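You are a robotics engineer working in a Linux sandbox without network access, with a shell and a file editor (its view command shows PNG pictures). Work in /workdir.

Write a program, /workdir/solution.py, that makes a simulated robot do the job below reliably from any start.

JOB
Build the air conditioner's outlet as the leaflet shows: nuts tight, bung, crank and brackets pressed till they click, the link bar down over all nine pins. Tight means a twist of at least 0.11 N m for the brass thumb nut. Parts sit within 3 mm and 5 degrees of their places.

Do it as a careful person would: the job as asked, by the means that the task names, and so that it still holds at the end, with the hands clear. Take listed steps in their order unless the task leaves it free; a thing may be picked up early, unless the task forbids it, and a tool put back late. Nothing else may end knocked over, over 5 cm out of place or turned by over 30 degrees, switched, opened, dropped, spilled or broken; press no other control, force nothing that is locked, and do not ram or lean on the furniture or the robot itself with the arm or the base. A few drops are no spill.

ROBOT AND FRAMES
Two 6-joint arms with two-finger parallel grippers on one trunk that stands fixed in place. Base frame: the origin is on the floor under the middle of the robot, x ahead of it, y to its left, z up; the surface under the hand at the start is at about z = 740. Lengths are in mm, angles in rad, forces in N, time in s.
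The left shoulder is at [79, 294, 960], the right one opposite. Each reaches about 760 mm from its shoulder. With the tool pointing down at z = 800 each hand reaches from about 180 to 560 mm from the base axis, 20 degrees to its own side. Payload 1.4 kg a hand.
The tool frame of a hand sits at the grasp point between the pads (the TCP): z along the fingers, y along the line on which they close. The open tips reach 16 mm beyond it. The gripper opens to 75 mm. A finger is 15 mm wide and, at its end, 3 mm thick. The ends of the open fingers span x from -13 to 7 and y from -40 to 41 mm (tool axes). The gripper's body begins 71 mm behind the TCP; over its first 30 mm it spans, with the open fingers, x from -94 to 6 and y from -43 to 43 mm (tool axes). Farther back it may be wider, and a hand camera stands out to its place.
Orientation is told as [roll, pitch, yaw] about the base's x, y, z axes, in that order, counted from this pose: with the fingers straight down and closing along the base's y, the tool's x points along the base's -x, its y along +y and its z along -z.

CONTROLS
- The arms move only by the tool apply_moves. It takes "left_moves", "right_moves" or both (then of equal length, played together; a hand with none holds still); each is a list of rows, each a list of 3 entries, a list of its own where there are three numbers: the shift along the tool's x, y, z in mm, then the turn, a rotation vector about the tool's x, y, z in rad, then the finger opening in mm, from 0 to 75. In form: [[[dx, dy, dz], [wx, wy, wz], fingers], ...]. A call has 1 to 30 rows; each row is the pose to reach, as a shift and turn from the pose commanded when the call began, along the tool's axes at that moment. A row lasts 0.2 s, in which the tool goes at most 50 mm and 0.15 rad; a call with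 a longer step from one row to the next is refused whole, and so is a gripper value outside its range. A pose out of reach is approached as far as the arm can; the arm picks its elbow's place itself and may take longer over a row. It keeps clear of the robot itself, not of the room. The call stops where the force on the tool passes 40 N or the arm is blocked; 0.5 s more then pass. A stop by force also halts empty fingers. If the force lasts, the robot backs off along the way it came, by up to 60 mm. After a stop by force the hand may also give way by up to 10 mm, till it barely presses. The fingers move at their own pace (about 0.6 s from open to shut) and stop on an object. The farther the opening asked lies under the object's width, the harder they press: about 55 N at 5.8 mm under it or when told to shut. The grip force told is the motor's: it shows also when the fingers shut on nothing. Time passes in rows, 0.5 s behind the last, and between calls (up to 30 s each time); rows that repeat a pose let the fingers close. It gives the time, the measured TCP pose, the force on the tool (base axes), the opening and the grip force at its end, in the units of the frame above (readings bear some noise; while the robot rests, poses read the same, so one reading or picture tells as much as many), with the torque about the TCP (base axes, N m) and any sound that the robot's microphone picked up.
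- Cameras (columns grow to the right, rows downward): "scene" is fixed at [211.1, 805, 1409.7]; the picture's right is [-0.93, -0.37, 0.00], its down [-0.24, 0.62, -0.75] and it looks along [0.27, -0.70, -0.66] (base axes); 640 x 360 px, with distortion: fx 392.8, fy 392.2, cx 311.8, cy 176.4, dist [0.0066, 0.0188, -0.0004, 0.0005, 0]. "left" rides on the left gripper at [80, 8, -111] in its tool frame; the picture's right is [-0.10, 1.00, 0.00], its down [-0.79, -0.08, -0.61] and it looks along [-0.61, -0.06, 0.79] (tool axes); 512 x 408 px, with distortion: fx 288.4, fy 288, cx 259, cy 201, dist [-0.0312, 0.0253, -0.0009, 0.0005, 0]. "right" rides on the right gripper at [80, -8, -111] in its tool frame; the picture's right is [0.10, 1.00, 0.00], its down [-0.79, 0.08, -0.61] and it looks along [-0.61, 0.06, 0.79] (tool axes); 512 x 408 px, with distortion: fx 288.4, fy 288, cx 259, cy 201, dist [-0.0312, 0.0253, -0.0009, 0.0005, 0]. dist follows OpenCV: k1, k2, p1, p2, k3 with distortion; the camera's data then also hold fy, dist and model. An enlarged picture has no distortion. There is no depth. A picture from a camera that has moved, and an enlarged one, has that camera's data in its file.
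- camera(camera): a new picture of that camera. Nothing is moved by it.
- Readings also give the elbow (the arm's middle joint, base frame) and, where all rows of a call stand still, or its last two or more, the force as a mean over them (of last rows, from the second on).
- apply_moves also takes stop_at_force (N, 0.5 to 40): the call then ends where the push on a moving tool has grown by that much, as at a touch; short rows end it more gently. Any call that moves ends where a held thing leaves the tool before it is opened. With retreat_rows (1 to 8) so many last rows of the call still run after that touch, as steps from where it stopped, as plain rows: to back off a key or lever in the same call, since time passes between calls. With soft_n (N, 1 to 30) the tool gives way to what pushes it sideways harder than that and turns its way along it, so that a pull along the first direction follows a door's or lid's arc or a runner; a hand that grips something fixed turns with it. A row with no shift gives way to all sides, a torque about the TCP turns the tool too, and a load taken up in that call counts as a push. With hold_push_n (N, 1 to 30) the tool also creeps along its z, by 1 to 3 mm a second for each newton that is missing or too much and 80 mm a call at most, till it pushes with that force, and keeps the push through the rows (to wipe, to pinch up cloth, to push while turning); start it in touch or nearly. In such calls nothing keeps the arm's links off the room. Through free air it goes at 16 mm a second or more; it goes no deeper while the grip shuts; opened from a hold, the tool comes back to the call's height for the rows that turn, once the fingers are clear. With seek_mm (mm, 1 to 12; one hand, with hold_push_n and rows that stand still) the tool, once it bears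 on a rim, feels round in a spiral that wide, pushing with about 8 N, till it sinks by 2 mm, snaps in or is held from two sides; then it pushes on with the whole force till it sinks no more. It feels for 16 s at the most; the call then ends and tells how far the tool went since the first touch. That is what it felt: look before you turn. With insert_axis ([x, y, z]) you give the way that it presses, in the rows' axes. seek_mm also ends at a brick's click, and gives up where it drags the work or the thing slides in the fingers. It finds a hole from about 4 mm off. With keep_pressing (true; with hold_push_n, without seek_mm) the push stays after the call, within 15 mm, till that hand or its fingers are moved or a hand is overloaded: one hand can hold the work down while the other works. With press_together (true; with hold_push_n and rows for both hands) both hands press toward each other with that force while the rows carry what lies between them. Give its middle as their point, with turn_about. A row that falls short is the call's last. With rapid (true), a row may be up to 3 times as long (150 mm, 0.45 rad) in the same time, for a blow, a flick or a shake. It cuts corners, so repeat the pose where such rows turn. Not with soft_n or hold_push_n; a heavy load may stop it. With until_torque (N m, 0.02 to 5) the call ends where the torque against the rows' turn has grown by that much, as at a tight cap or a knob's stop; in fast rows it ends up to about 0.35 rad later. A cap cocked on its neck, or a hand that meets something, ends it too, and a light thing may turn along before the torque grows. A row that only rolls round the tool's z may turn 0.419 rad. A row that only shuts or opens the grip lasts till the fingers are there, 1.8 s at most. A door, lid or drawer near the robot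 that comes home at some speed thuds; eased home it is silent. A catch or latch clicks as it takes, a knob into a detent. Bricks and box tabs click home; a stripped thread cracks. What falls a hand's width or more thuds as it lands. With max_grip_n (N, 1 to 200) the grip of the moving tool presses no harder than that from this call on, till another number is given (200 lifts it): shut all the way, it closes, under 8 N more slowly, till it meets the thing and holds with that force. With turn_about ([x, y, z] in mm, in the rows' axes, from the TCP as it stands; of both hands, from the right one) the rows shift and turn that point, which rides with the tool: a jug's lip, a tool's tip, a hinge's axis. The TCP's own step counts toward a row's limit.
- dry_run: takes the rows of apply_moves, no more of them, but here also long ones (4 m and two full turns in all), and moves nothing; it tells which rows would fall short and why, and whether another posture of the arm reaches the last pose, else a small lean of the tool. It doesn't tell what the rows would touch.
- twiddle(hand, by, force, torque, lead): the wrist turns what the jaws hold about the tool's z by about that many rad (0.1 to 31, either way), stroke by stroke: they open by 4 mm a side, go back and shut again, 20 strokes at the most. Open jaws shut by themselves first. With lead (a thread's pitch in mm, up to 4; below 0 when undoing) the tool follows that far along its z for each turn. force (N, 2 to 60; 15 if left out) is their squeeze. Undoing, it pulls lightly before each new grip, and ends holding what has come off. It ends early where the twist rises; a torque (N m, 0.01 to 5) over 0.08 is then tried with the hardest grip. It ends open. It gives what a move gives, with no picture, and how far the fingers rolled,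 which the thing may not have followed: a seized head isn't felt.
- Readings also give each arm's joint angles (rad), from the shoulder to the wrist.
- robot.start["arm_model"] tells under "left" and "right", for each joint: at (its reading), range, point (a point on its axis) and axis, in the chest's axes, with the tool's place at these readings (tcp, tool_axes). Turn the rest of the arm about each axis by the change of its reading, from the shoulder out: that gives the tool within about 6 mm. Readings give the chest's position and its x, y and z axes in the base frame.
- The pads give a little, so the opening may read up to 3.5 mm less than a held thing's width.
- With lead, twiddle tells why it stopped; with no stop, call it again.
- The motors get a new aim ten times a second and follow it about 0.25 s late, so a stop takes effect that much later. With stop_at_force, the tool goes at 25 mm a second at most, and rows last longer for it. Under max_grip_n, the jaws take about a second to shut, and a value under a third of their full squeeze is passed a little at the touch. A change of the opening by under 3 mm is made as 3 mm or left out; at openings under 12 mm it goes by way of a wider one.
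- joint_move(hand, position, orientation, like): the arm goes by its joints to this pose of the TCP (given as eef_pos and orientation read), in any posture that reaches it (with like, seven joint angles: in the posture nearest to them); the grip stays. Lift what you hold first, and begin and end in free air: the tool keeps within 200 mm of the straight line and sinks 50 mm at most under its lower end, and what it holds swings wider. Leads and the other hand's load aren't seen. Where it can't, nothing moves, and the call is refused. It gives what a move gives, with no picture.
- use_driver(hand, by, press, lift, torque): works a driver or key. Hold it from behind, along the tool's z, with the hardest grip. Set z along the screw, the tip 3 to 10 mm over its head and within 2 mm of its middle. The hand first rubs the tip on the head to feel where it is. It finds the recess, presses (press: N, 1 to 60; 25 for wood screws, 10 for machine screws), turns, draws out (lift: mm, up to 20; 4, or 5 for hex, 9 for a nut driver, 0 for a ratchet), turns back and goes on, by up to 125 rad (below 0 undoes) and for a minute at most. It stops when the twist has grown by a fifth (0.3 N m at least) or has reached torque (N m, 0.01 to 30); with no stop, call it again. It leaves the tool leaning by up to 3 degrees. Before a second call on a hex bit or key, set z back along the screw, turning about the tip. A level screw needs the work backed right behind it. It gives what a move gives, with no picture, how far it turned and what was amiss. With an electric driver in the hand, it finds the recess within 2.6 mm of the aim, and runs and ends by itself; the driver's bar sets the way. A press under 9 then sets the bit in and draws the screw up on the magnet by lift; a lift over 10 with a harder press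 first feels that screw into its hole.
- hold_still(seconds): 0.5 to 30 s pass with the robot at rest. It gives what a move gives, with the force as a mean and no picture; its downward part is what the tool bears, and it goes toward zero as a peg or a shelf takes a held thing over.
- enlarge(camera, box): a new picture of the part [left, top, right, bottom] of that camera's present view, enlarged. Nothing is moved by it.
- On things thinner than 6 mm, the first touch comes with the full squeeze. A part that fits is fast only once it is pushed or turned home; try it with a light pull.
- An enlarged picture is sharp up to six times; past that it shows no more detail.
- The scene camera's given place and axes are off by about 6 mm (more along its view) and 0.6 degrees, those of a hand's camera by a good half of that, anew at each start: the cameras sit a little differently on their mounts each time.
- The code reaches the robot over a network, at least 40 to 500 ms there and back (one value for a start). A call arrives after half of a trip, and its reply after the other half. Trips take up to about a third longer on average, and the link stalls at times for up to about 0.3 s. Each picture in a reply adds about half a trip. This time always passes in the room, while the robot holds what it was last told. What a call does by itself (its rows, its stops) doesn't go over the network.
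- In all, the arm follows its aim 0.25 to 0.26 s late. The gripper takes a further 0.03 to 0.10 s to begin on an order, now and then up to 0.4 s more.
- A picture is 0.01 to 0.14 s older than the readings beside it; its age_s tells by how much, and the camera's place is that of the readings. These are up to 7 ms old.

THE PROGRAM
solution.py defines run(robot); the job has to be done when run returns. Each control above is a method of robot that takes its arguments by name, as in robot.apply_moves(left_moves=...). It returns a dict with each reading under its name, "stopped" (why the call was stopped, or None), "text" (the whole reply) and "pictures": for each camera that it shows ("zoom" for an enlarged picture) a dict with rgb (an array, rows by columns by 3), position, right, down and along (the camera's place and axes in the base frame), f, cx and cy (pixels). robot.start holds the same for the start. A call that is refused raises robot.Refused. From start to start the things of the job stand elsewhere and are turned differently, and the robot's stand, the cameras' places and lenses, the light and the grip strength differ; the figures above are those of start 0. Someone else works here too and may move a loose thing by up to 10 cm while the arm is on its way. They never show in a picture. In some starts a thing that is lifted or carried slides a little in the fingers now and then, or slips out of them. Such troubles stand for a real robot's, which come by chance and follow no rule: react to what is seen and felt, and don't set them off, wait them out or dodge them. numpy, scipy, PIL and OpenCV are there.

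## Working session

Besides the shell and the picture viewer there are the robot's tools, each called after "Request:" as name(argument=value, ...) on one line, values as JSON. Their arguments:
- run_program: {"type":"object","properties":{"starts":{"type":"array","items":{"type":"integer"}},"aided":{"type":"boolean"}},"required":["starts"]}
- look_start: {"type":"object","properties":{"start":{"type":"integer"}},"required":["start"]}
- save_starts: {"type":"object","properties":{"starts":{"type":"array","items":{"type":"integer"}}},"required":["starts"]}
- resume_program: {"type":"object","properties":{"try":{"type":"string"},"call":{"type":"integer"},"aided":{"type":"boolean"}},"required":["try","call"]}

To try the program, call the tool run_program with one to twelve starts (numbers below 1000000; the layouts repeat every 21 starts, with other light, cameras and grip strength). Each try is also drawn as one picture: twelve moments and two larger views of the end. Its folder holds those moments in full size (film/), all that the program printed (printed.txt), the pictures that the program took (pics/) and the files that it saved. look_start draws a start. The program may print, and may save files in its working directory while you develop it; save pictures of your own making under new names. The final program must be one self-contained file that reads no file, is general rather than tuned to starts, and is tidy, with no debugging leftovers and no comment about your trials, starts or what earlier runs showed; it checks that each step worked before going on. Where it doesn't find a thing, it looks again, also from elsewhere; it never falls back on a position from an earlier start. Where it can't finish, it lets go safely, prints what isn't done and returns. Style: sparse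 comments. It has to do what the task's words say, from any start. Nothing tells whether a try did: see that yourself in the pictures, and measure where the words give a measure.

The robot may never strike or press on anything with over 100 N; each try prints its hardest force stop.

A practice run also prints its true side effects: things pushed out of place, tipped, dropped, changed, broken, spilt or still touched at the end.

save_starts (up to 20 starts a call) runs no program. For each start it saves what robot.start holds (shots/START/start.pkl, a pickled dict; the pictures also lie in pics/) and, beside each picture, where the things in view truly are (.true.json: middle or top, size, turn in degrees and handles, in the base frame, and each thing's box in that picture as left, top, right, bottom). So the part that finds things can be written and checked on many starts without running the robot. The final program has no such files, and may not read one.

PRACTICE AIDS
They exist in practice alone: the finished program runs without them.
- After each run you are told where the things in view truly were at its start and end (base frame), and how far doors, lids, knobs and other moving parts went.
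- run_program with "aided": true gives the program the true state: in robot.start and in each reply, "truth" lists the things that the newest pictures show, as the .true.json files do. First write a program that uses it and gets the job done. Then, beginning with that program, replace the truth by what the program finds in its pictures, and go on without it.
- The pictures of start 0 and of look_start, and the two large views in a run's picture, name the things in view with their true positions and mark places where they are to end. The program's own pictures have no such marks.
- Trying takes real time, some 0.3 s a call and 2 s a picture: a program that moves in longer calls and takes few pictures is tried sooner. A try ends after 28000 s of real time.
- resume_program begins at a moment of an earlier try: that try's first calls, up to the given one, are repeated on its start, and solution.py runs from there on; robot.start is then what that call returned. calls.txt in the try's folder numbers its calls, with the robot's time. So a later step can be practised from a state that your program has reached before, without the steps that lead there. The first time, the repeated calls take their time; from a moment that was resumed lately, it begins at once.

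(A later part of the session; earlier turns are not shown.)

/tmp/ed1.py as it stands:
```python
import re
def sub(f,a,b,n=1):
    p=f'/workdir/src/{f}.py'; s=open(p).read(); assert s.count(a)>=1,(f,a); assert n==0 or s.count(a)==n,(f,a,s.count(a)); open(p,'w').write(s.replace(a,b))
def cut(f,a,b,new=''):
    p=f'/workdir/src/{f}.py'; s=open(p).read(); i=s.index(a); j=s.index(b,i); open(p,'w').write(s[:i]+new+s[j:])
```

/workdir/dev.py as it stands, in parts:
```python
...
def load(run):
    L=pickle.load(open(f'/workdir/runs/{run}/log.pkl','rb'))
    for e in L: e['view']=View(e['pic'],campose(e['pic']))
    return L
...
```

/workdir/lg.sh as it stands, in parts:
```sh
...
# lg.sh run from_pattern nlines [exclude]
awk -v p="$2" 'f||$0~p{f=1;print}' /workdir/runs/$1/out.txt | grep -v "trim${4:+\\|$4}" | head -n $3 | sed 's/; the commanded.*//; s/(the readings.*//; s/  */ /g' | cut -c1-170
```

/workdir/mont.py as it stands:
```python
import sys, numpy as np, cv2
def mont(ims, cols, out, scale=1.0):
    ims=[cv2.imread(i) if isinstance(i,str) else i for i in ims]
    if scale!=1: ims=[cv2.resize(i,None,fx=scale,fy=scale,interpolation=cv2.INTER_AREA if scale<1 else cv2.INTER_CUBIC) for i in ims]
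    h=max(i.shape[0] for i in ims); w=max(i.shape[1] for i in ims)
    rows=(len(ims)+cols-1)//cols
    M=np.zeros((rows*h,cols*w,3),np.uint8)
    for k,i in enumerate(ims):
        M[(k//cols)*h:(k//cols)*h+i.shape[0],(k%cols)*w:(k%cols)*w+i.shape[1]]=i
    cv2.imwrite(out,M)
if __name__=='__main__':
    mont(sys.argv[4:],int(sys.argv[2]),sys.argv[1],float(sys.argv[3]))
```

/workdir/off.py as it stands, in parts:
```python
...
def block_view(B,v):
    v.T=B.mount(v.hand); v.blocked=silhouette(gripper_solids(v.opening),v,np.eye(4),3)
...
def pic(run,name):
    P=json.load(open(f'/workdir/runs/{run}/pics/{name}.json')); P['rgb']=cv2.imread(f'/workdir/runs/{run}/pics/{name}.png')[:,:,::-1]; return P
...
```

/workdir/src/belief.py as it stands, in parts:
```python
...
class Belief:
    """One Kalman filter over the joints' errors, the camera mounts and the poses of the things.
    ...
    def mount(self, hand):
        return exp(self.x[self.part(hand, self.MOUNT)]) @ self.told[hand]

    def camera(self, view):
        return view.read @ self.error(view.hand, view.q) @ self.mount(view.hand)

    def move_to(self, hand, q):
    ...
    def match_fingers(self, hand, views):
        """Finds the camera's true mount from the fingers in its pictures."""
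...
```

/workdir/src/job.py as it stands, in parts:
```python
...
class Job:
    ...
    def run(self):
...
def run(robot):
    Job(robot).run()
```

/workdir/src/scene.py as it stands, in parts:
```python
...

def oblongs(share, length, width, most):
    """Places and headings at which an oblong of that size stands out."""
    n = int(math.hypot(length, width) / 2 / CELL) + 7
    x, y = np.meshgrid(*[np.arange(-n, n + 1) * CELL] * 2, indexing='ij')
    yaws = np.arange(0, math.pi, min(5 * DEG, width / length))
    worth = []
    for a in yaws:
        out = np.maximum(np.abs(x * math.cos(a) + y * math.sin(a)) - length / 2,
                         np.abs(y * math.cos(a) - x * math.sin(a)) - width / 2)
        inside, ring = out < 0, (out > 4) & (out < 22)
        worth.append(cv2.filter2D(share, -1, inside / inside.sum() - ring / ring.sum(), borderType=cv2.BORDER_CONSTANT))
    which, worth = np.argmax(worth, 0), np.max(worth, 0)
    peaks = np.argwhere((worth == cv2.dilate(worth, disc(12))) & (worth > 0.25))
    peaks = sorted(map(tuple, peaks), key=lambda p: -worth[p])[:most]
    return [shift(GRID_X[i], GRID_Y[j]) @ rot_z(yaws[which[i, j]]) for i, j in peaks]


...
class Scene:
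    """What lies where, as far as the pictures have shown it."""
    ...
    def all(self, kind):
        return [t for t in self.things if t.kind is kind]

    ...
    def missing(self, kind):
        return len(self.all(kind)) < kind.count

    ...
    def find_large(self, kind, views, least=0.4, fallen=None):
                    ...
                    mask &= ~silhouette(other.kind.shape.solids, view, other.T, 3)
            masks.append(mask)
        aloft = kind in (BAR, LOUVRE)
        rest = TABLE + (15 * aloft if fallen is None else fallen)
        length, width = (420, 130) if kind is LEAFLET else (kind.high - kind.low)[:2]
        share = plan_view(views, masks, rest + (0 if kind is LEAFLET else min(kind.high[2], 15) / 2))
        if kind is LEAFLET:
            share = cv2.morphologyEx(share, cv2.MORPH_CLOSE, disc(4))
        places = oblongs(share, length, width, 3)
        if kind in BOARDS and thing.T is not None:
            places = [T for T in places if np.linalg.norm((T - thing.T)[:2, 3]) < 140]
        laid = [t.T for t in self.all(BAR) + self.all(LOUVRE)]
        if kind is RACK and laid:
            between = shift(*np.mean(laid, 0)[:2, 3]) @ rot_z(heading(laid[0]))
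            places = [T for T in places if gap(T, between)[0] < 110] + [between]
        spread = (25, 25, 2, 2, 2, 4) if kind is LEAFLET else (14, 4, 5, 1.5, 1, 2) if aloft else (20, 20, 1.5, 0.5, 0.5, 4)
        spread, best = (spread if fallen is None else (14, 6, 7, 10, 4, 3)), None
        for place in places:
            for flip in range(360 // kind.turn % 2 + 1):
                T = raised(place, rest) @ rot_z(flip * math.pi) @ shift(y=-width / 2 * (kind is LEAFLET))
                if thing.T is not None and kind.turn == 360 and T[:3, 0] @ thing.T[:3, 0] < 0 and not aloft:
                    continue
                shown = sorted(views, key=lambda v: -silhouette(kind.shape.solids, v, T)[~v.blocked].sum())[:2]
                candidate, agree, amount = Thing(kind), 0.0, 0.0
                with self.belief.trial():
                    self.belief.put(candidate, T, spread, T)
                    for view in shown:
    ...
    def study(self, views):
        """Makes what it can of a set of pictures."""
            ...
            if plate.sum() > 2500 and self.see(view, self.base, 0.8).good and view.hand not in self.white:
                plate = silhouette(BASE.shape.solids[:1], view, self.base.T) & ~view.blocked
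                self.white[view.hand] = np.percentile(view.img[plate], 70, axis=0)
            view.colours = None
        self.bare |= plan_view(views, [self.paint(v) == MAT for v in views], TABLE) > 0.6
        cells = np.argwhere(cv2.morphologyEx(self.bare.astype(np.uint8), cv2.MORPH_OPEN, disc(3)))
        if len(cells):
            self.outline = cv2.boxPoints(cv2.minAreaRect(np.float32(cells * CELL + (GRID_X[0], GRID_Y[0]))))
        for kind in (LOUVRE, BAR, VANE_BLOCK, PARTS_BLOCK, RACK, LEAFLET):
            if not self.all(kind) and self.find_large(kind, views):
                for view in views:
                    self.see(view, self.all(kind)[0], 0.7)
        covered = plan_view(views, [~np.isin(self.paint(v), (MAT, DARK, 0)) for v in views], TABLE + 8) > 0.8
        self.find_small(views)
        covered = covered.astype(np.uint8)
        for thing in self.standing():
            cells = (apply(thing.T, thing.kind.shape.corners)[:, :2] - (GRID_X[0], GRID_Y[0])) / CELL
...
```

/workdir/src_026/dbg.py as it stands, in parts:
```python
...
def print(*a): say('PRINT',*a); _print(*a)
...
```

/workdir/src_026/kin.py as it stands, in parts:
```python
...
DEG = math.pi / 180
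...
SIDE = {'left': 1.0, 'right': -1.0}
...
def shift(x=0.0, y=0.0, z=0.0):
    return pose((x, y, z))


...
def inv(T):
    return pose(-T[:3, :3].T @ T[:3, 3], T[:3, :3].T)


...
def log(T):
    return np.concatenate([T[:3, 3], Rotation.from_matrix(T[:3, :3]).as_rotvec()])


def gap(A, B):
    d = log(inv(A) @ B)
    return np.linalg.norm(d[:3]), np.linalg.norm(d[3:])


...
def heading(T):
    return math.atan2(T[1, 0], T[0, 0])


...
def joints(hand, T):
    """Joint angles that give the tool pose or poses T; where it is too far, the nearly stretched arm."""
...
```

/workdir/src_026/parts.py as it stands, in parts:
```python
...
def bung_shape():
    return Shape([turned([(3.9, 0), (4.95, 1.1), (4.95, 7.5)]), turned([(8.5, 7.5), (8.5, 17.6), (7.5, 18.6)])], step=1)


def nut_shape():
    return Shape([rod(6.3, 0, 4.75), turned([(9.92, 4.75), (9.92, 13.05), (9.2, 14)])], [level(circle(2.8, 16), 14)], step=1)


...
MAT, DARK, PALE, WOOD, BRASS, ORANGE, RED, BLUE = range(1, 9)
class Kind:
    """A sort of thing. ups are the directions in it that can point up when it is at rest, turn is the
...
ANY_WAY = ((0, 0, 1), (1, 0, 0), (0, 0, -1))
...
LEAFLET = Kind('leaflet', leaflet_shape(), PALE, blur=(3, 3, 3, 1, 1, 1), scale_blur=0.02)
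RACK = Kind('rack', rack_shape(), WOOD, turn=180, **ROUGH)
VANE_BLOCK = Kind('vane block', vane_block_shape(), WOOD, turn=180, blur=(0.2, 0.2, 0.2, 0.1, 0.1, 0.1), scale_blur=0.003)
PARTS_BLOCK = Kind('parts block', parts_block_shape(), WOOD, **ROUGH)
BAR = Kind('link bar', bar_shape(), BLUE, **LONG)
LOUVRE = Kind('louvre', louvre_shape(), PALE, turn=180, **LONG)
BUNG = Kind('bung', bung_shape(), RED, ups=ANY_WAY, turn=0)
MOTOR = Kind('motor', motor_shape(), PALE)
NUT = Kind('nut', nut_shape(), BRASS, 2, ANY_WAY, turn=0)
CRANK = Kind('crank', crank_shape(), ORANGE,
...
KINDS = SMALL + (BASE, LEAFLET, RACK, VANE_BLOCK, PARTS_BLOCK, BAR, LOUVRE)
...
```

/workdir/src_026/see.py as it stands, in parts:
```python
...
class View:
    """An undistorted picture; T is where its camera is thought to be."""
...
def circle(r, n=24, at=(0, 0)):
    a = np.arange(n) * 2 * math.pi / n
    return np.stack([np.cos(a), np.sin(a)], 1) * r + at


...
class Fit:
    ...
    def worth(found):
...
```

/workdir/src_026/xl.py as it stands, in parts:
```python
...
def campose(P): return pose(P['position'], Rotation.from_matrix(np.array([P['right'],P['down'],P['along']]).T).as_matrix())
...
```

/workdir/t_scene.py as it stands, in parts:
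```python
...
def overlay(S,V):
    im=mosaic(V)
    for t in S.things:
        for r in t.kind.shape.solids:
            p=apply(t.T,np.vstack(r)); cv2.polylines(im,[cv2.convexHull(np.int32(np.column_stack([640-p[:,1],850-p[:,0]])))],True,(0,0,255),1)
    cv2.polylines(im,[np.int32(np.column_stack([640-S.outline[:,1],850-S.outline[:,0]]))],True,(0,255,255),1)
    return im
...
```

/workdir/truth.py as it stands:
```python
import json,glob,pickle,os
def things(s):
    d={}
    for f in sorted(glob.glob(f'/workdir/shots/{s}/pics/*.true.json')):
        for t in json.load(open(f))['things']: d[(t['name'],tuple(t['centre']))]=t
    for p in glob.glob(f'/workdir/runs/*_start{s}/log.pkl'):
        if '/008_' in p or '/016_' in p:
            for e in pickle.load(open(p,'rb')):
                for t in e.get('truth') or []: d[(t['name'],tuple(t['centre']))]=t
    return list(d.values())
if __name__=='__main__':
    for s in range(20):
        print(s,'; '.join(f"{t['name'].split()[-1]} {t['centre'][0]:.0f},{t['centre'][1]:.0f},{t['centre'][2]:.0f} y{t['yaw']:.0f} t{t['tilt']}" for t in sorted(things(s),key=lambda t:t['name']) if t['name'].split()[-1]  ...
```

```bash
cd /workdir; python - <<'E'
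exec(open('/tmp/ed1.py').read())
sub('scene','places = oblongs(share, length, width, 3)','places = oblongs(share, length, width)')
sub('scene','''            places = [T for T in places if gap(T, between)[0] < 110] + [between]''','''            places = [T for T in places if gap(T, between)[0] < 110][:2] + [between]''')
sub('scene','        for place in places:\n','        for place in places[:3]:\n')
sub('scene','def oblongs(share, length, width, most):','def oblongs(share, length, width):')
sub('scene','key=lambda p: -worth[p])[:most]','key=lambda p: -worth[p])')
sub('scene','"""Places and headings at which an oblong of that size stands out."""','"""Places and headings at which an oblong of that size stands out, the plainest first."""')
sub('parts',"BUNG = Kind('bung', bung_shape(), RED, ups=ANY_WAY, turn=0)","BUNG = Kind('bung', bung_shape(), RED, ups=ANY_WAY + ((0.88, 0, 0.48),), turn=0)")
sub('parts',"NUT = Kind('nut', nut_shape(), BRASS, 2, ANY_WAY, turn=0)","NUT = Kind('nut', nut_shape(), BRASS, 2, ANY_WAY + ((0.8, 0, 0.6),), turn=0)")
E
cat t_scene.py; cat dev.py; ls shots | tr '\n' ' '; cat runs/026_start62/pics/001*.json; head -c 600 runs/026_start62/calls.txt; ls runs/026_start62/pics | head -70 | grep png | tr '\n' ' '
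```

```text
from off import *
NAME={'air outlet base':BASE,'vane':VANE,'swing motor':MOTOR,'link bar':BAR,'louvre':LOUVRE,'drain bung':BUNG,'brass thumb nut':NUT,'louvre bracket':BRACKET,'crank':CRANK}
def survey(s):
    run=runof(s); L=prep(run); B=Belief(startof(run))
    for h in SIDE: B.match_fingers(h,[e['view'] for e in L if e['hand']==h and e['name'] in('g75','gz75')])
    V=[e['view'] for e in L if e['name'] in('base','survey')]
    for v in V: block_view(B,v); v.T=B.camera(v)
    S=Scene(B); S.study(V); return S,V
def overlay(S,V):
    im=mosaic(V)
    for t in S.things:
        for r in t.kind.shape.solids:
            p=apply(t.T,np.vstack(r)); cv2.polylines(im,[cv2.convexHull(np.int32(np.column_stack([640-p[:,1],850-p[:,0]])))],True,(0,0,255),1)
    cv2.polylines(im,[np.int32(np.column_stack([640-S.outline[:,1],850-S.outline[:,0]]))],True,(0,255,255),1)
    return im
def one(s):
    t0=time.time(); S,V=survey(s); out=[]
    if S.base is None: return f'{s} no base'
    th=things(s); tb=[t for t in th if t['name']=='air outlet base'][0]; off=np.array(tb['centre'])-S.base.middle(); off[2]=0
    for k in KINDS:
        if len(S.all(k))<k.count: out.append(f'MISSING {k.name} {k.count-len(S.all(k))}')
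    for t in th:
        k=NAME.get(t['name'])
        if k and S.all(k):
            m=min(S.all(k),key=lambda x:np.linalg.norm(x.middle()+off-t['centre'])); e=m.middle()+off-t['centre']; tilt=math.acos(min(1,m.T[2,2]))/DEG
            dy=wrap(heading(m.T)/DEG-t['yaw'],k.turn) if k.turn and t['tilt']<10 else 0
            if np.linalg.norm(e)>7 or abs(tilt-t['tilt'])>15 or abs(dy)>12: out.append(f"{k.name}@{t['centre']} e{e.round()} tilt {tilt:.0f} dy {dy:.0f} w{m.worth:.2f}")
    pickle.dump([(t.kind.name,t.T) for t in S.things]+[('bare',S.bare),('outline',S.outline),('strange',S.strange)],open(f'v/scene{s}.pkl','wb')); cv2.imwrite(f'v/scene{s}.jpg',overlay(S,V))
    return f'{s} {time.time()-t0:.0f}s off {off[:2].round()} '+' '.join('%s%.2f'%(k.name[0]+k.name[-1],min(t.worth for t in S.all(k))) for k in KINDS if S.all(k))+' | '+'; '.join(out)
if __name__=='__main__':
    from multiprocessing import Pool
    cv2.setNumThreads(1)
    for r in Pool(2).imap(one,[int(a) for a in sys.argv[1:]] or range(20)): print(r,flush=True)
import pickle,sys,glob,json,os
from mont import mont
for _f in ['kin','see']+[m for m in ['parts','belief','scene','plan'] if os.path.exists(f'/workdir/src/{m}.py')]: exec(open(f'/workdir/src/{_f}.py').read())
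np.set_printoptions(precision=2,suppress=True,linewidth=170)
def campose(P): return pose(P['position'], Rotation.from_matrix(np.array([P['right'],P['down'],P['along']]).T).as_matrix())
def load(run):
    L=pickle.load(open(f'/workdir/runs/{run}/log.pkl','rb'))
    for e in L: e['view']=View(e['pic'],campose(e['pic']))
    return L
def draw(view,items,k=2,outline=False,gain=1.0,crop=None):
    im=view.raw[:,:,::-1]
    if gain!=1: im=(255*(im/255.)**(1/gain)).astype(np.uint8)
    im=cv2.resize(im,None,fx=k,fy=k,interpolation=cv2.INTER_CUBIC)
    for i,(s,T) in enumerate(items):
        _,uv,n,_,c=edge_points(s,view,T,outline)
        for p in uv: cv2.circle(im,tuple(np.round(((p+.5)*k-.5)*8).astype(int)),6,[(0,0,255),(0,255,0),(255,0,255),(0,255,255)][i%4],-1,cv2.LINE_AA,3)
    if crop is not None: im=im[int(crop[1]*k):int(crop[3]*k),int(crop[0]*k):int(crop[2]*k)]
    return im
def grid(view,box=None,k=3,step=10,gain=1.0):
    if box is None: box=(0,0,view.w,view.h)
    im=view.raw[box[1]:box[3],box[0]:box[2],::-1]
    if gain!=1: im=(255*(im/255.)**(1/gain)).astype(np.uint8)
    im=cv2.resize(im,None,fx=k,fy=k,interpolation=cv2.INTER_CUBIC)
    for x in range(-(-box[0]//step)*step,box[2],step):
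        for y in range(-(-box[1]//step)*step,box[3],step):
            p=(int((x-box[0]+.5)*k),int((y-box[1]+.5)*k)); big=x%(5*step)==0 and y%(5*step)==0
            cv2.circle(im,p,2 if big else 1,(0,0,255),-1)
            if big: cv2.putText(im,f'{x},{y}',(p[0]+3,p[1]-3),0,0.4,(0,255,255),1)
    return im
def ortho(view,T,x0,x1,y0,y1,k=4,step=10,gain=1.0):
    xs,ys=np.meshgrid(np.arange(x0,x1,1/k),np.arange(y1,y0,-1/k))
    im=sample(view.raw,view.project(apply(T,np.stack([xs,ys,0*xs],-1))))[:,:,::-1].copy()
    if gain!=1: im=(255*(im/255.)**(1/gain)).astype(np.uint8)
    for x in range(-(-x0//step)*step,x1,step):
        for y in range(-(-y0//step)*step,y1,step):
            p=(int((x-x0)*k),int((y1-y)*k)); big=x%(5*step)==0 and y%(5*step)==0
            cv2.circle(im,p,2 if big else 1,(0,0,255),-1)
            if big: cv2.putText(im,f'{x},{y}',(p[0]+3,p[1]-3),0,0.4,(0,200,255),1)
    return im
def gripmask(L):
    for h in SIDE:
        V=[e for e in L if e['hand']==h and e['pic'].get('dist') is not None]
        if not V: continue
        a=np.array([e['view'].img.max(2) for e in V]); m=(np.percentile(a,85,axis=0)<85).astype(np.uint8)
        m=cv2.morphologyEx(m,cv2.MORPH_OPEN,np.ones((3,3))); m=cv2.morphologyEx(m,cv2.MORPH_CLOSE,np.ones((9,9)))
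        m=cv2.dilate(m,np.ones((9,9))); v0=V[0]['view']
        for e in L:
            if e['hand']!=h: continue
            v=e['view']; uv=np.stack(np.meshgrid(np.arange(v.w),np.arange(v.h)),-1)
            v.blocked=sample(m*255,(uv-v.c)/v.f*v0.f+v0.c)>100
def refine(make,par,groups,free=None,reaches=(6,4,3,2,2),dark=0,outline=False,sig=2.0,verbose=True,psig=None,tone=None):
    """groups: list of [views, T]; refines the shape's numbers and all T together"""
    free=list(par) if free is None else free; p0=dict(par); par=dict(par); m=len(free)
    for reach in reaches:
        S=make(**par); dP=[]
        for n in free:
            E=make(**{**par,n:par[n]+1e-3}).edges
            dP.append((E[S.of,:3]+S.at[:,None]*(E[S.of,3:6]-E[S.of,:3])-S.points)/1e-3)
        dP=np.stack(dP,2); N=m+6*len(groups); rows=[]
        for gi,(views,T) in enumerate(groups):
            for v in views:
                k,uv,n,ln,c=edge_points(S,v,T,outline)
                if not len(k): continue
                d,g=edge_search(v.img if tone is None else tone(v),uv,n,reach,np.where(S.rim[k],1 if dark<=0 else -1,dark*c))
                C=inv(v.T)@T; X=apply(C,S.points[k]); a=n*v.f/X[:,2:]
                a=np.column_stack([a,-(a*X[:,:2]).sum(1)/X[:,2]])@C[:3,:3]
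                rows.append((gi,np.column_stack([np.einsum('ij,ijk->ik',a,dP[k]),a,np.cross(S.points[k],a)]),d,np.minimum(ln/6,1)*g*g/(g*g+9)))
        x=np.zeros(N); ps=vec(10,10,10,.1,.1,.1) if psig is None else np.array(psig)
        for spread in (.6*reach,.4*reach,.3*reach,.3*reach):
            H=np.diag(np.r_[np.full(m,1/sig**2),np.tile(1/ps**2,len(groups))]); b=np.zeros(N); b[:m]=[(p0[n]-par[n])/sig**2 for n in free]; rs=[]
            for gi,J,d,w0 in rows:
                ix=np.r_[:m,m+6*gi:m+6*gi+6]; r=d-J@x[ix]; w=w0/(1+(r/spread)**2)**2/max(spread,.7)**2
                H[np.ix_(ix,ix)]+=J.T@(J*w[:,None]); b[ix]+=J.T@(w*d); rs.append(np.abs(r)[w0>.1*w0.max()])
            x=np.linalg.solve(H,b)
        for i,n in enumerate(free): par[n]+=x[i]
        for gi,g in enumerate(groups): g[1]=g[1]@exp(x[m+6*gi:m+6*gi+6])
    sd=np.sqrt(np.diag(np.linalg.inv(H)))
    if verbose: print('med res %.2f'%np.median(np.concatenate(rs)),' '.join(f'{n}={par[n]:.2f}({sd[i]:.2f})' for i,n in enumerate(free)))
    return par
0 1 10 11 12 13 14 15 16 17 18 19 2 3 4 5 6 7 8 9 1 4.1 s apply_moves
2 6.6 s apply_moves
3 11.3 s apply_moves
4 11.5 s camera
5 11.8 s enlarge
6 12.1 s enlarge
7 14.6 s apply_moves
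8 14.8 s camera
9 17.8 s apply_moves
10 18.1 s camera
11 21.1 s apply_moves
12 21.3 s camera
13 23.9 s apply_moves
14 24.1 s camera
15 27.1 s apply_moves
16 27.3 s camera
17 30.5 s apply_moves
18 30.7 s camera
19 34.5 s apply_moves
20 34.8 s camera
21 41.7 s apply_moves
22 41.9 s camera
23 44.3 s apply_moves
24 44.5 s camera
25 47.3 s apply_moves
26 47.6 s camera
27 51.0 s apply_moves
28 55.6 s apply_moves
29 55.8 s camera
30 56.1 s enlarge
31 56.5 s enlarge
32 58000_left.png 000_right.png 000_scene.png 005_left.png 006_zoom.png 008_zoom.png 010_left.png 013_left.png 015_left.png 018_left.png 020_left.png 023_left.png 025_left.png 028_left.png 030_left.png 033_left.png 037_right.png 038_zoom.png 039_zoom.png 041_right.png 044_right.png 046_right.png 049_right.png 051_right.png 054_right.png 056_right.png 059_right.png 061_right.png 064_right.png 067_right.png 068_zoom.png 072_zoom.png 074_zoom.png 076_zoom.png 083_zoom.png cat: 'runs/026_start62/pics/001*.json': No such file or directory
```

```bash
cd /workdir; grep -h "thing \(rack\|parts block\|vane block\)" runs/026_start62/out.txt | head; for r in runs/02[456]_start*; do echo "$r $(grep -h -m3 "thing \(rack\|parts block\|vane block\)" $r/out.txt | sed 's/.*thing //; s/ t0//; s/  */ /g' | tr '\n' '|')"; done | cut -c6-
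```

```text
  91 c51   thing vane block [453.7 385.7 740.1] y-1 t0 w0.87
  91 c51   thing parts block [380.7 109.8 740. ] y-93 t0 w0.77
  91 c51   thing rack [373.4 107.1 740.1] y-93 t0 w0.93
024_start20 vane block [453.8 385.4 740.2] y-0 w0.88|parts block [ 447.7 -183. 740.1] y-2 w0.90|rack [374.8 106.3 740. ] y87 w0.93|
024_start21 vane block [454.5 334.2 740.2] y2 w0.80|parts block [ 454.5 -240.5 740.1] y2 w0.88|rack [350.1 60.9 740. ] y86 w0.92|
024_start22 vane block [398. 404.8 740.2] y-0 w0.83|parts block [ 386.5 -180.8 740.1] y-1 w0.91|rack [327.1 112.5 740. ] y92 w0.80|
024_start26 vane block [398.2 346.2 740.1] y-0 w0.78|parts block [ 398. -242.1 740.1] y-0 w0.92|rack [296.5 36.6 740. ] y92 w0.83|
024_start27 vane block [449.2 287.3 740.2] y-0 w0.95|parts block [ 432.5 -316.7 740.2] y5 w0.95|rack [334. 15.4 740.1] y-89 w0.76|
024_start29 vane block [397.1 338.5 740.3] y0 w0.85|parts block [ 399. -249.2 740.1] y0 w0.94|rack [310.4 48. 740. ] y90 w0.79|
024_start30 vane block [451.2 390.1 740.2] y-2 w0.78|parts block [ 435.5 -211.9 740.1] y-0 w0.87|rack [333.1 66.4 740. ] y88 w0.87|
024_start33 vane block [402.6 396.5 740.1] y0 w0.84|parts block [ 400.4 -196.7 740. ] y-0 w0.87|rack [364. 100.2 740. ] y86 w0.93|
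024_start34 vane block [451.3 285.6 740.2] y-0 w0.92|parts block [ 449.2 -302.4 740. ] y-0 w0.86|rack [359.4 15.5 740. ] y90 w0.90|
024_start36 vane block [470.2 379.9 740.3] y177 w0.88|parts block [ 501.4 -200.5 740.1] y0 w0.86|rack [430.7 97.6 739.9] y-93 w0.78|
024_start37 vane block [447.9 343.9 740. ] y-0 w0.80|parts block [ 447.7 -244.6 740.2] y0 w0.96|rack [360.9 72.5 740. ] y90 w0.89|
024_start39 vane block [419.1 377.8 740.3] y175 w0.76|parts block [ 403. -189.4 740. ] y-2 w0.91|rack [311.9 102. 740. ] y90 w0.80|
025_start10 vane block [395.7 239.9 740.3] y0 w0.86|parts block [ 374.2 -347.7 740.1] y6 w0.75|rack [314.1 -46.4 740. ] y92 w0.85|
025_start11 vane block [370.3 331.2 740.3] y1 w0.76|parts block [ 398.3 -247.8 740. ] y-0 w0.96|rack [309.4 35.1 739.9] y91 w0.82|
025_start14 vane block [485.7 377.4 740.2] y2 w0.83|parts block [ 512.9 -187.5 740.1] y-1 w0.86|rack [365. 98.7 739.9] y90 w0.92|
025_start17 vane block [502.5 386.5 740.2] y-1 w0.91|parts block [ 499.6 -186.2 740. ] y1 w0.90|rack [418.7 107.3 739.9] y-87 w0.94|
025_start19 vane block [436.9 323.4 740.3] y1 w0.80|parts block [ 447.6 -245.6 740.1] y-0 w0.95|rack [361.2 28.1 740. ] y91 w0.89|
025_start2 vane block [548.2 289.8 740.1] y0 w0.83|parts block [ 550.4 -297. 740.1] y0 w0.84|rack [491.5 24.8 740. ] y81 w0.93|
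025_start20 vane block [452.9 385.5 740.1] y-0 w0.87|parts block [ 448.2 -183.3 740.1] y-2 w0.90|rack [374.5 105.8 740. ] y87 w0.93|
025_start3 vane block [499. 239.8 740.2] y-0 w0.86|parts block [ 508.7 -339.9 740.2] y0 w0.96|rack [410.4 -49.7 740. ] y90 w0.86|
025_start4 vane block [465. 239.7 740.2] y4 w0.81|parts block [ 450.3 -350. 740.1] y-0 w0.85|rack [390.8 -77. 740. ] y95 w0.88|
025_start7 vane block [498.3 239.6 740.1] y0 w0.78|parts block [ 500.1 -349.9 740.1] y0 w0.93|rack [412. -51.3 740. ] y90 w0.87|
026_start42 vane block [453.2 335.1 740.2] y3 w0.79|parts block [ 454.9 -239.9 740.1] y2 w0.94|rack [349.7 61.4 740. ] y86 w0.91|
026_start44 vane block [550.6 288.8 740.1] y-0 w0.78|parts block [ 551.4 -297.5 740. ] y0 w0.84|rack [493.2 23.3 740. ] y81 w0.93|
026_start45 vane block [499.3 239.3 740.2] y-0 w0.86|parts block [ 508.8 -340.3 740.1] y0 w0.96|rack [410.7 -50.1 740. ] y90 w0.86|
026_start46 vane block [465.3 239.3 740.2] y4 w0.84|parts block [ 449.7 -350.7 740.1] y-0 w0.85|rack [391. -77.6 740. ] y95 w0.89|
026_start47 vane block [397.3 342.5 740.1] y0 w0.78|parts block [ 399.3 -245.9 740.1] y0 w0.94|rack [296.5 32.7 740. ] y93 w0.83|
026_start49 vane block [499.1 239.3 740.2] y0 w0.78|parts block [ 502. -348.8 740.1] y0 w0.93|rack [412.9 -51.1 739.9] y90 w0.81|
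026_start51 vane block [448.7 392.6 740.2] y-2 w0.77|parts block [ 432.9 -208.2 740.1] y0 w0.87|rack [330.5 69.6 740. ] y88 w0.88|
026_start54 vane block [403.4 396.1 740.2] y0 w0.82|parts block [ 402.8 -191. 739.9] y0 w0.92|rack [373.8 105.2 740. ] y86 w0.93|
026_start57 vane block [471.7 376. 740.4] y177 w0.89|parts block [ 501.6 -203.4 740.2] y-0 w0.88|rack [431.6 94.1 739.9] y-93 w0.80|
026_start59 vane block [506.8 372. 740.1] y-2 w0.91|parts block [ 498. -200.6 740.1] y0 w0.85|rack [420.3 93.9 739.9] y-88 w0.95|
026_start60 
026_start62 vane block [453.7 385.7 740.1] y-1 w0.87|parts block [380.7 109.8 740. ] y-93 w0.77|rack [373.4 107.1 740.1] y-93 w0.93|
```

```bash
cd /workdir; python - <<'E'
from off import *
for s in (0,1,2,3):
    st=pickle.load(open(f'shots/{s}/start.pkl','rb')); B=Belief(st); print(log(B.told['left']), st['pictures']['left']['f'])
print(json.load(open('runs/026_start62/pics/005_left.json')))
E
sed -n 1,75p src/see.py
```

```text
[  80.27    8.57 -110.37   -0.5    -0.55    1.6 ] 288.4
[  80.19    7.45 -110.44   -0.5    -0.55    1.6 ] 288.4
[  79.97    7.39 -110.35   -0.5    -0.55    1.6 ] 288.4
[  80.1     8.71 -110.28   -0.5    -0.55    1.6 ] 288.4
{'position': [324.7, 121.1, 995.6], 'right': [0.2728, 0.9621, 0.0036], 'down': [0.6393, -0.184, 0.7466], 'along': [0.719, -0.2014, -0.6653], 'f': 288.4, 'cx': 259.0, 'cy': 201.0, 'fy': 288.0, 'dist': [-0.0312, 0.0253, -0.0009, 0.0005, 0], 'model': 'radial', 'age_s': 0.1}


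# ---------------------------------------------------------------- pictures and edge models

class View:
    """An undistorted picture; T is where its camera is thought to be."""

    def __init__(self, picture, T):
        img = np.ascontiguousarray(picture['rgb'])
        self.f = vec(picture['f'], picture.get('fy', picture['f']))
        self.c = vec(picture['cx'], picture['cy']) - 0.5
        if picture.get('dist') is not None:
            K = np.array([[self.f[0], 0, self.c[0]], [0, self.f[1], self.c[1]], [0, 0, 1]])
            mx, my = cv2.initUndistortRectifyMap(K, np.array(picture['dist'], float), None, K,
                                                 img.shape[1::-1], cv2.CV_32FC1)
            img = cv2.remap(img, mx, my, cv2.INTER_CUBIC, borderMode=cv2.BORDER_REPLICATE)
        self.raw = img
        self.img = cv2.GaussianBlur(img.astype(np.float32), (0, 0), 0.8)
        self.h, self.w = img.shape[:2]
        self.T = T
        self.blocked = np.zeros((self.h, self.w), bool)
        self.colours = self.load = self._grain = None

    def grain(self):
        """The edges' directions as doubled angles, nearly regardless of their contrast."""
        if self._grain is None:
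            gx, gy = (cv2.Sobel(self.img, cv2.CV_32F, *d, scale=1 / 8) for d in ((1, 0), (0, 1)))
            xx, yy, xy = (gx * gx).mean(2), (gy * gy).mean(2), (gx * gy).mean(2)
            self._grain = np.dstack([xx - yy, 2 * xy]) / (xx + yy + 9)[..., None]
        return self._grain * ~self.blocked[..., None]

    def window(self, middle, half, size):
        """The geometry of a square cut from the picture and scaled to size, and its pixels here."""
        cut, scale = copy.copy(self), size / (2 * half)
        cut.f, cut.c, cut.w, cut.h = self.f * scale, (self.c - middle + half) * scale, size, size
        return cut, np.stack(np.meshgrid(*[np.arange(size)] * 2), -1) / scale + middle - half

    def pixels(self, local):
        return local[..., :2] / np.maximum(local[..., 2:], 1.0) * self.f + self.c

    def project(self, pts):
        return self.pixels(apply(inv(self.T), pts))

    def on_plane(self, uv, z):
        d = (np.asarray(uv, float) - self.c) / self.f
        d = np.concatenate([d, np.ones(d.shape[:-1] + (1,))], -1) @ self.T[:3, :3].T
        return self.T[:3, 3] + d * ((z - self.T[2, 3]) / np.minimum(d[..., 2:], -0.02))

    def free(self, uv, margin=2):
        ok = ((uv > margin) & (uv < vec(self.w, self.h) - 1 - margin)).all(-1)
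        i = np.where(ok[..., None], uv + 0.5, 0).astype(int)
        return ok & ~self.blocked[i[..., 1], i[..., 0]]


def sample(img, uv):
    uv = uv.astype(np.float32)
    return cv2.remap(img, uv[..., 0], uv[..., 1], cv2.INTER_LINEAR, borderMode=cv2.BORDER_REPLICATE)


def circle(r, n=24, at=(0, 0)):
    a = np.arange(n) * 2 * math.pi / n
    return np.stack([np.cos(a), np.sin(a)], 1) * r + at


def oblong(x0, x1, y0, y1, r=0.0):
    if r == 0:
        return np.array([[x1, y1], [x0, y1], [x0, y0], [x1, y0]], float)
    mids = [(x1 - r, y1 - r), (x0 + r, y1 - r), (x0 + r, y0 + r), (x1 - r, y0 + r)]
    a = np.arange(5) * math.pi / 8
    return np.concatenate([np.stack([np.cos(a + k * math.pi / 2), np.sin(a + k * math.pi / 2)], 1) * r + m
                           for k, m in enumerate(mids)])


def level(outline, z):
    return np.column_stack([outline, np.full(len(outline), float(z))])
```

```bash
cd /workdir; cat > t_sv.py <<'E'
from off import *
import t_scene
def views(run,B,names):
    V=[]
    for n in names:
        P=pic(run,n); hand=next(h for h in SIDE if h in n) if 'zoom' not in n else V[-1].hand
        v=View(P,B.mount(hand)); v.hand=hand; v.read=campose(P)@inv(B.told[hand]); v.q=joints(hand,v.read); v.opening=75.1; V.append(v)
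    return V
def survey(run):
    s=int(run.split('start')[1])%21; B=Belief(pickle.load(open(f'shots/{s%20}/start.pkl','rb')))
    names=sorted(os.path.basename(f)[:-4] for f in glob.glob(f'runs/{run}/pics/*.png')); names=[n for n in names if not n.startswith('000')][:26]
    V=views(run,B,names); W=[]
    for i in (0,13):
        B.match_fingers(V[i].hand,V[i:i+3])
        for v in V[i+3:i+13]: block_view(B,v); B.move_to(v.hand,v.q); v.T=B.camera(v); W.append(v)
    S=Scene(B); S.study(W); return S,W
def one(run):
    t0=time.time(); S,V=survey(run)
    cv2.imwrite(f'v/sv{run}.jpg',t_scene.overlay(S,V))
    return run+' '+' '.join('%s[%d %d %d]%.2f'%(k.name[0]+k.name[-1],*S.all(k)[0].T[:2,3],heading(S.all(k)[0].T)/DEG,S.all(k)[0].worth) for k in (RACK,VANE_BLOCK,PARTS_BLOCK,LEAFLET) if S.all(k))+' '+' '.join(f'MISSING {k.name} {k.count-len(S.all(k))}' for k in KINDS if S.missing(k))
if __name__=='__main__':
    from multiprocessing import Pool
    cv2.setNumThreads(1)
    R=sys.argv[1:] or [r[5:] for r in sorted(glob.glob('runs/02[4-6]_start*')) if not r.endswith('60')]
    for r in Pool(2).imap(one,R): print(r,flush=True)
E
python - <<'E'
from t_sv import *
f0=Scene.find_large
import builtins
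m0=Belief.match
def fl(S,kind,views,*a):
    print(kind.name)
    def m(B,v,t,sc=()):
        r=m0(B,v,t,sc); print('   ',t.T[:2,3],'%.0f'%(heading(t.T)/DEG),'%.2f/%d'%(r.score,r.amount)); return r
    Belief.match=m if kind in (PARTS_BLOCK,RACK,VANE_BLOCK) else m0
    r=f0(S,kind,views,*a); Belief.match=m0; return r
Scene.find_large=fl
print(one('026_start62'))
E
```

```text
base
louvre
link bar
vane block
    [452. 392.] 0 0.98/149
    [450.2  392.81] -0 0.85/128
parts block
    [ 448. -176.] 0 0.84/139
    [ 444.38 -174.88] -2 1.00/146
    [ 448. -176.] 180 0.66/148
    [ 444.54 -174.94] 178 0.82/150
rack
    [372. 112.] 85 0.97/86
    [370.98 112.08] 87 1.00/90
leaflet
026_start62 rk[371 112 87]0.93 vk[450 392 0]0.89 pk[444 -175 -1]0.89 lt[691 90 -86]0.94 
```

```bash
cd /workdir; python - <<'E'
exec(open('/tmp/ed1.py').read())
sub('scene','(LOUVRE, BAR, VANE_BLOCK, PARTS_BLOCK, RACK, LEAFLET)','(LOUVRE, BAR, RACK, VANE_BLOCK, PARTS_BLOCK, LEAFLET)')
sub('scene','        for place in places[:3]:\n','        for place in places[:3] + [T @ shift(*aside) for T in places[:kind.colour == WOOD] for aside in circle(12, 4)]:\n')
E
time python t_sv.py
```

```text
024_start20 rk[372 111 87]0.93 vk[449 391 0]0.87 pk[447 -176 -1]0.89 lt[692 90 -86]0.94 
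024_start21 rk[349 58 86]0.92 vk[452 332 2]0.89 pk[455 -242 1]0.88 lt[672 -64 -89]0.92 
024_start22 rk[326 113 92]0.80 vk[397 406 0]0.83 pk[386 -179 0]0.91 lt[659 72 -91]0.94 
024_start26 rk[295 33 92]0.82 vk[396 343 0]0.78 pk[397 -244 0]0.92 lt[652 125 -84]0.92 
024_start27 rk[334 18 -89]0.86 vk[449 289 0]0.95 pk[432 -313 5]0.88 lt[701 10 -94]0.91 
024_start29 rk[309 48 90]0.81 vk[395 339 0]0.85 pk[399 -248 0]0.93 lt[623 104 -89]0.94 
024_start30 rk[333 68 88]0.83 vk[449 392 -1]0.79 pk[436 -209 0]0.87 lt[695 134 -99]0.93 
024_start33 rk[371 102 86]0.93 vk[400 393 0]0.85 pk[401 -193 0]0.87 lt[631 123 -91]0.92 
024_start34 rk[361 12 89]0.89 vk[453 282 0]0.92 pk[452 -305 0]0.94 lt[693 33 -94]0.91 
024_start36 rk[430 99 87]0.80 vk[470 380 177]0.88 pk[499 -198 0]0.86 lt[739 156 -98]0.92 
024_start37 rk[362 67 89]0.90 vk[449 338 0]0.79 pk[448 -249 0]0.96 lt[680 -17 -93]0.92 
024_start39 rk[311 100 89]0.80 vk[418 376 175]0.76 pk[402 -191 -2]0.91 lt[634 135 -87]0.92 
025_start10 rk[313 -45 92]0.85 vk[395 240 0]0.86 pk[372 -346 5]0.76 lt[634 10 -90]0.92 
025_start11 rk[310 35 90]0.82 vk[370 332 1]0.76 pk[400 -246 0]0.96 lt[657 70 -91]0.92 
025_start14 rk[363 98 90]0.90 vk[484 377 2]0.83 pk[512 -187 -1]0.86 lt[706 103 -91]0.94 
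025_start17 rk[416 108 92]0.92 vk[499 386 -1]0.92 pk[498 -185 0]0.90 lt[737 45 -89]0.93 
025_start19 rk[362 27 90]0.89 vk[437 323 1]0.80 pk[450 -246 0]0.95 lt[703 30 -89]0.92 
025_start2 rk[492 24 80]0.88 vk[550 289 0]0.83 pk[549 -298 0]0.84 lt[786 47 -90]0.93 
025_start20 rk[371 110 87]0.93 vk[448 391 0]0.88 pk[446 -177 -1]0.90 lt[692 90 -86]0.94 
025_start3 rk[409 -48 89]0.85 vk[498 240 0]0.86 pk[507 -338 0]0.96 lt[758 -69 -88]0.86 
025_start4 rk[390 -77 94]0.87 vk[464 239 4]0.81 pk[450 -349 0]0.85 lt[717 -83 -92]0.85 
025_start7 rk[412 -50 90]0.79 vk[499 239 0]0.79 pk[500 -348 0]0.93 lt[741 82 -97]0.94 
026_start42 rk[350 58 85]0.91 vk[454 332 2]0.80 pk[455 -242 1]0.94 lt[672 -66 -89]0.92 
026_start44 rk[490 24 80]0.92 vk[547 290 0]0.79 pk[550 -296 0]0.84 lt[779 49 -90]0.88 
026_start45 rk[409 -50 89]0.90 vk[498 238 0]0.87 pk[507 -340 0]0.96 lt[758 -74 -87]0.88 
026_start46 rk[391 -76 94]0.89 vk[464 239 4]0.84 pk[450 -349 0]0.85 lt[717 -81 -92]0.86 
026_start47 rk[294 31 92]0.84 vk[393 341 0]0.78 pk[398 -246 0]0.94 lt[652 126 -84]0.91 
026_start49 rk[412 -50 90]0.80 vk[498 240 0]0.78 pk[500 -347 0]0.93 lt[740 83 -97]0.94 
026_start51 rk[331 67 88]0.88 vk[448 391 -1]0.76 pk[435 -209 0]0.86 lt[693 134 -98]0.92 
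026_start54 rk[371 103 86]0.93 vk[401 395 0]0.82 pk[400 -192 0]0.93 lt[631 123 -91]0.92 
026_start57 rk[429 98 87]0.84 vk[468 380 177]0.89 pk[499 -198 0]0.88 lt[738 156 -98]0.92 
026_start59 rk[418 107 92]0.92 vk[503 385 -1]0.90 pk[498 -185 0]0.85 lt[737 43 -89]0.93 
026_start62 rk[371 112 87]0.94 vk[450 392 0]0.89 pk[444 -175 -1]0.89 lt[691 90 -86]0.94 
real	9m17.915s
user	17m36.502s
sys	0m5.315s
```

```bash
cd /workdir; grep -n "FIT\|PRINT" runs/026_start62/out.txt | head -30; awk 'NR>=428 && NR<=560' runs/026_start62/out.txt | grep -v "trim\| v[0-9]* see\|misfit" | sed 's/; the commanded.*//; s/(the readings.*//; s/  */ /g' | cut -c1-200
```

```text
54:  91 c51 FIT bung [-20.   42.    5.6] cpu62
144: 301 c139 FITTED bung base [527.9  93.8 739.8] y-90 t0
145: 301 c139 FIT motor [158.   13.    3.9] cpu108
181: 356 c167 FITTED motor base [526.   95.3 739.8] y-90 t0
182: 356 c167 FIT nut [132.   13.   23.3] cpu116
349: 817 c383 FITTED nut base [523.2  92.2 739.9] y-93 t0
350: 817 c383 FIT nut [184.   13.   23.3] cpu133
362: 848 c401 PRINT again: the fingers did not close on the nut
375: 872 c413 PRINT again: the arm was stopped
390: 915 c435 PRINT again: the fingers did not close on the nut
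403: 935 c447 PRINT again: the arm was stopped
417: 980 c469 PRINT again: the fingers did not close on the nut
546:1339 c622 FITTED nut base [558.1  87.5 740. ] y-105 t0
547:1339 c622 FIT crank [158.   13.   25.6] cpu167
642:1501 c712 FITTED crank base [557.7  88.8 739.9] y-105 t0
643:1501 c712 FIT vane [-65.  13.   5.] cpu197
663:1549 c730 PRINT again: the vane is not where it seemed to be
704:1604 c760 FITTED vane base [558.7  88.7 739.8] y-105 t0
705:1604 c760 FIT vane [-105.   13.    5.] cpu231
741:1652 c788 FITTED vane base [557.9  89.4 739.8] y-105 t0
742:1652 c788 FIT vane [-145.   13.    5.] cpu239
783:1708 c821 FITTED vane base [559.1  90.  739.8] y-105 t0
784:1708 c821 FIT vane [-185.   13.    5.] cpu249
819:1756 c850 FITTED vane base [558.7  90.1 739.8] y-105 t0
820:1756 c850 FIT vane [95. 13.  5.] cpu258
889:1865 c906 FITTED vane base [557.3  87.4 739.7] y-105 t0
890:1865 c906 FIT vane [55. 13.  5.] cpu285
952:1959 c959 FITTED vane base [556.8  87.4 739.7] y-105 t0
953:1959 c959 FIT vane [15. 13.  5.] cpu301
983:2018 c983 PRINT again: no grip reaches the vane and its place
1011 c485 picked inhand [ 0.1 0. 0.5 -0.2 0.9 0.3]
1011 c485 place w 18.8 53.0
1020 c489 v158 held nut 0.68/43 s1 [-0.4 0. 1. 0. 0.4 0.1] 
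1020 c489 at [ 0.7 -1.9 39.9] [0.1 0. 0.3] F [-0.5 0.4 0.4]
1024 c491 v159 held nut 0.66/46 s1 [-0.3 0.1 0.6 0. 0.5 -0.1] 
1024 c491 at [-1.1 0.7 17.4] [0.3 0.2 0.3] F [ 0. -0.1 0.3]
1027 c493 v160 held nut 0.76/47 s0 [-0.2 0. 0.3 -0. 0.2 -0. ] 
1027 c493 at [ 0.1 0.3 10. ] [ 0.1 0.3 -0.1] F [-3.4 -2. 0.4]
1029 c494 placed F [-5. -1.9 0.8]
1029 c494 release w 18.8
1033 c498 measure nut [184.1 13.2 27.8] [ -0.2 0.8 -105. ] ray [-3.2 -0.8 9.4] base [524.4 92.6] -92.4
1033 c498 stroke ('right', 10, array([0. , 0. , 8.5]), np.float64(112.5), np.float64(-67.5))
1043 c502 measure nut [183.8 13.2 28.7] [ 0.1 -0.3 -0. ] ray [5.2 2.6 8.1] base [523.3 92.1] -92.4
1047 c505 measure nut [183.9 13.2 28.8] [ 0.2 -0.5 -0. ] ray [6. 2.8 7.5] base [523.3 92.1] -92.5
1057 c507 turn {'until_torque': 0.09} True 26 F [-6.8 -3.6 -0.1] M [0.04, -0.06, 0.04] w 18.5 15.6 yaw-67
1066 c512 measure nut [184. 13.2 28.4] [ 0.2 -0.6 -0. ] ray [5.9 2.8 7.5] base [523.2 91.9] -92.5
1078 c515 turn {'until_torque': 0.09} True 26 F [-5.9 -2.9 -0.5] M [0.07, 0.01, 0.02] w 18.5 15.8 yaw-67
1087 c520 measure nut [184. 13.2 28. ] [ 0.2 -0.6 -0. ] ray [6. 2.9 7.5] base [522. 91.9] -92.6
1104 c526 turn {'until_torque': 0.09} True 26 F [6.6 3.4 2.3] M [-0.03, 0.08, 0.03] w 18.0 15.4 yaw-67
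1114 c531 measure nut [184.1 13.4 27.6] [ 0.3 -0.8 0. ] ray [5.9 2.9 7.5] base [521.5 91.8] -92.8
1129 c536 turn {'until_torque': 0.09} True 26 F [5.5 3.3 1.1] M [-0.01, 0.03, 0.04] w 18.0 16.1 yaw-67
1137 c541 measure nut [184.1 13.3 27.2] [ 0.3 -0.7 0. ] ray [6. 2.8 7.5] base [521.8 91.2] -92.8
1155 c547 turn {'until_torque': 0.09} True 26 F [-9.8 -4.6 -0.8] M [0.15, -0.18, 0.07] w 18.0 16.2 yaw-67
1164 c552 measure nut [184.1 13.4 26.8] [ 0.3 -0.9 0. ] ray [5.9 2.8 7.5] base [522.1 90.6] -92.7
1174 c554 turn {'until_torque': 0.09} True 26 F [-8.3 -4.4 0.2] M [0.14, -0.11, 0.05] w 18.0 15.2 yaw-67
1183 c559 measure nut [184.1 13.3 26.4] [ 0.4 -0.8 0. ] ray [6. 2.8 7.5] base [521.9 90.4] -92.8
1191 c561 turn {'until_torque': 0.09} True 26 F [-10.4 -4.5 1. ] M [-0.02, -0.07, 0.0] w 18.0 15.6 yaw-67
1200 c566 measure nut [183.9 13.3 25.8] [ 0.2 -0.8 0. ] ray [5.9 2.9 7.5] base [522.1 90. ] -92.9
1212 c569 turn {'until_torque': 0.09} True 26 F [9.9 4.8 0.5] M [-0.08, 0.16, 0.02] w 18.0 15.7 yaw-67
1221 c574 measure nut [184.1 13.3 25.7] [ 0.3 -0.8 0. ] ray [6.1 2.8 7.4] base [522. 89.9] -92.9
1232 c577 turn {'until_torque': 0.09} True 26 F [7.8 3. 1.2] M [-0.01, 0.1, 0.09] w 18.0 15.9 yaw-67
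1240 c582 measure nut [184. 13.3 25.1] [ 0.2 -0.8 0. ] ray [6. 2.8 7.5] base [521.6 90.5] -92.9
1253 c585 turn {'until_torque': 0.09} True 26 F [ 0.1 0.2 -0.3] M [-0.01, 0.03, 0.02] w 18.0 16.0 yaw-67
1262 c590 measure nut [184. 13.3 24.8] [ 0.4 -0.7 0. ] ray [6. 2.8 7.5] base [522.1 90.8] -93.0
1270 c592 turn {'until_torque': 0.09} True 26 F [-8.7 -4.4 0.3] M [0.06, -0.18, 0.06] w 18.0 16.5 yaw-67
1279 c597 measure nut [184. 13.3 24.3] [ 0.3 -0.9 0. ] ray [5.9 2.8 7.5] base [522. 91.1] -92.8
1288 c599 ! r F [-2.7 -0.1 -0.1] M [-0.04, 0.04, -0.04] z782.4 w 18.0 stopped in row 25 (right hand): the torque grew by the amount asked
1288 c599 turn {'until_torque': 0.09} False 26 F [-2.7 -0.1 -0.1] M [-0.04, 0.04, -0.04] w 18.0 16.1 yaw-56
1295 c602 turn {'until_torque': 0.18} True 7 F [9. 3.9 3.6] M [0.0, 0.33, 0.17] w 17.5 50.4 yaw-62
1309 c610 measure nut [184. 13.2 24. ] [ 0.3 -0.7 0. ] ray [5.9 2.9 7.5] base [521.5 91.6] -93.0
1319 c613 ! r F [-4.1 -2. 0.1] M [-0.08, -0.02, 0.03] z781.7 w 18.0 stopped in row 13 (right hand): the torque grew by the amount asked
1319 c613 turn {'until_torque': 0.09} False 26 F [-4.1 -2. 0.1] M [-0.08, -0.02, 0.03] w 18.0 16.1 yaw28
1325 c616 ! r F [ 0.3 -0.3 -0.5] M [0.01, -0.03, -0.03] z781.8 w 17.5 stopped in row 6 (right hand): the torque grew by the amount asked
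1325 c616 turn {'until_torque': 0.18} False 9 F [ 0.3 -0.3 -0.5] M [0.01, -0.03, -0.03] w 17.5 53.4 yaw23
1339 c622 FITTED nut base [558.1 87.5 740. ] y-105 t0
1339 c622 FIT crank [158. 13. 25.6] cpu167
1343 c625 measure motor [158.5 13.9 3.7] [-0.4 -0.2 -2. ] ray [ 3.4 -4.9 8. ] base [558.6 88.1] -104.9
1350 c628 examine crank True [245. -15.4 746.7] y-147 t90 w1.44
1350 c628 carry crank right w12.9 cost17.8 from [253.4 -26.5 759.3] y125 t2 to [ 348.4 -259.8 759. ] y84 t0 table
```

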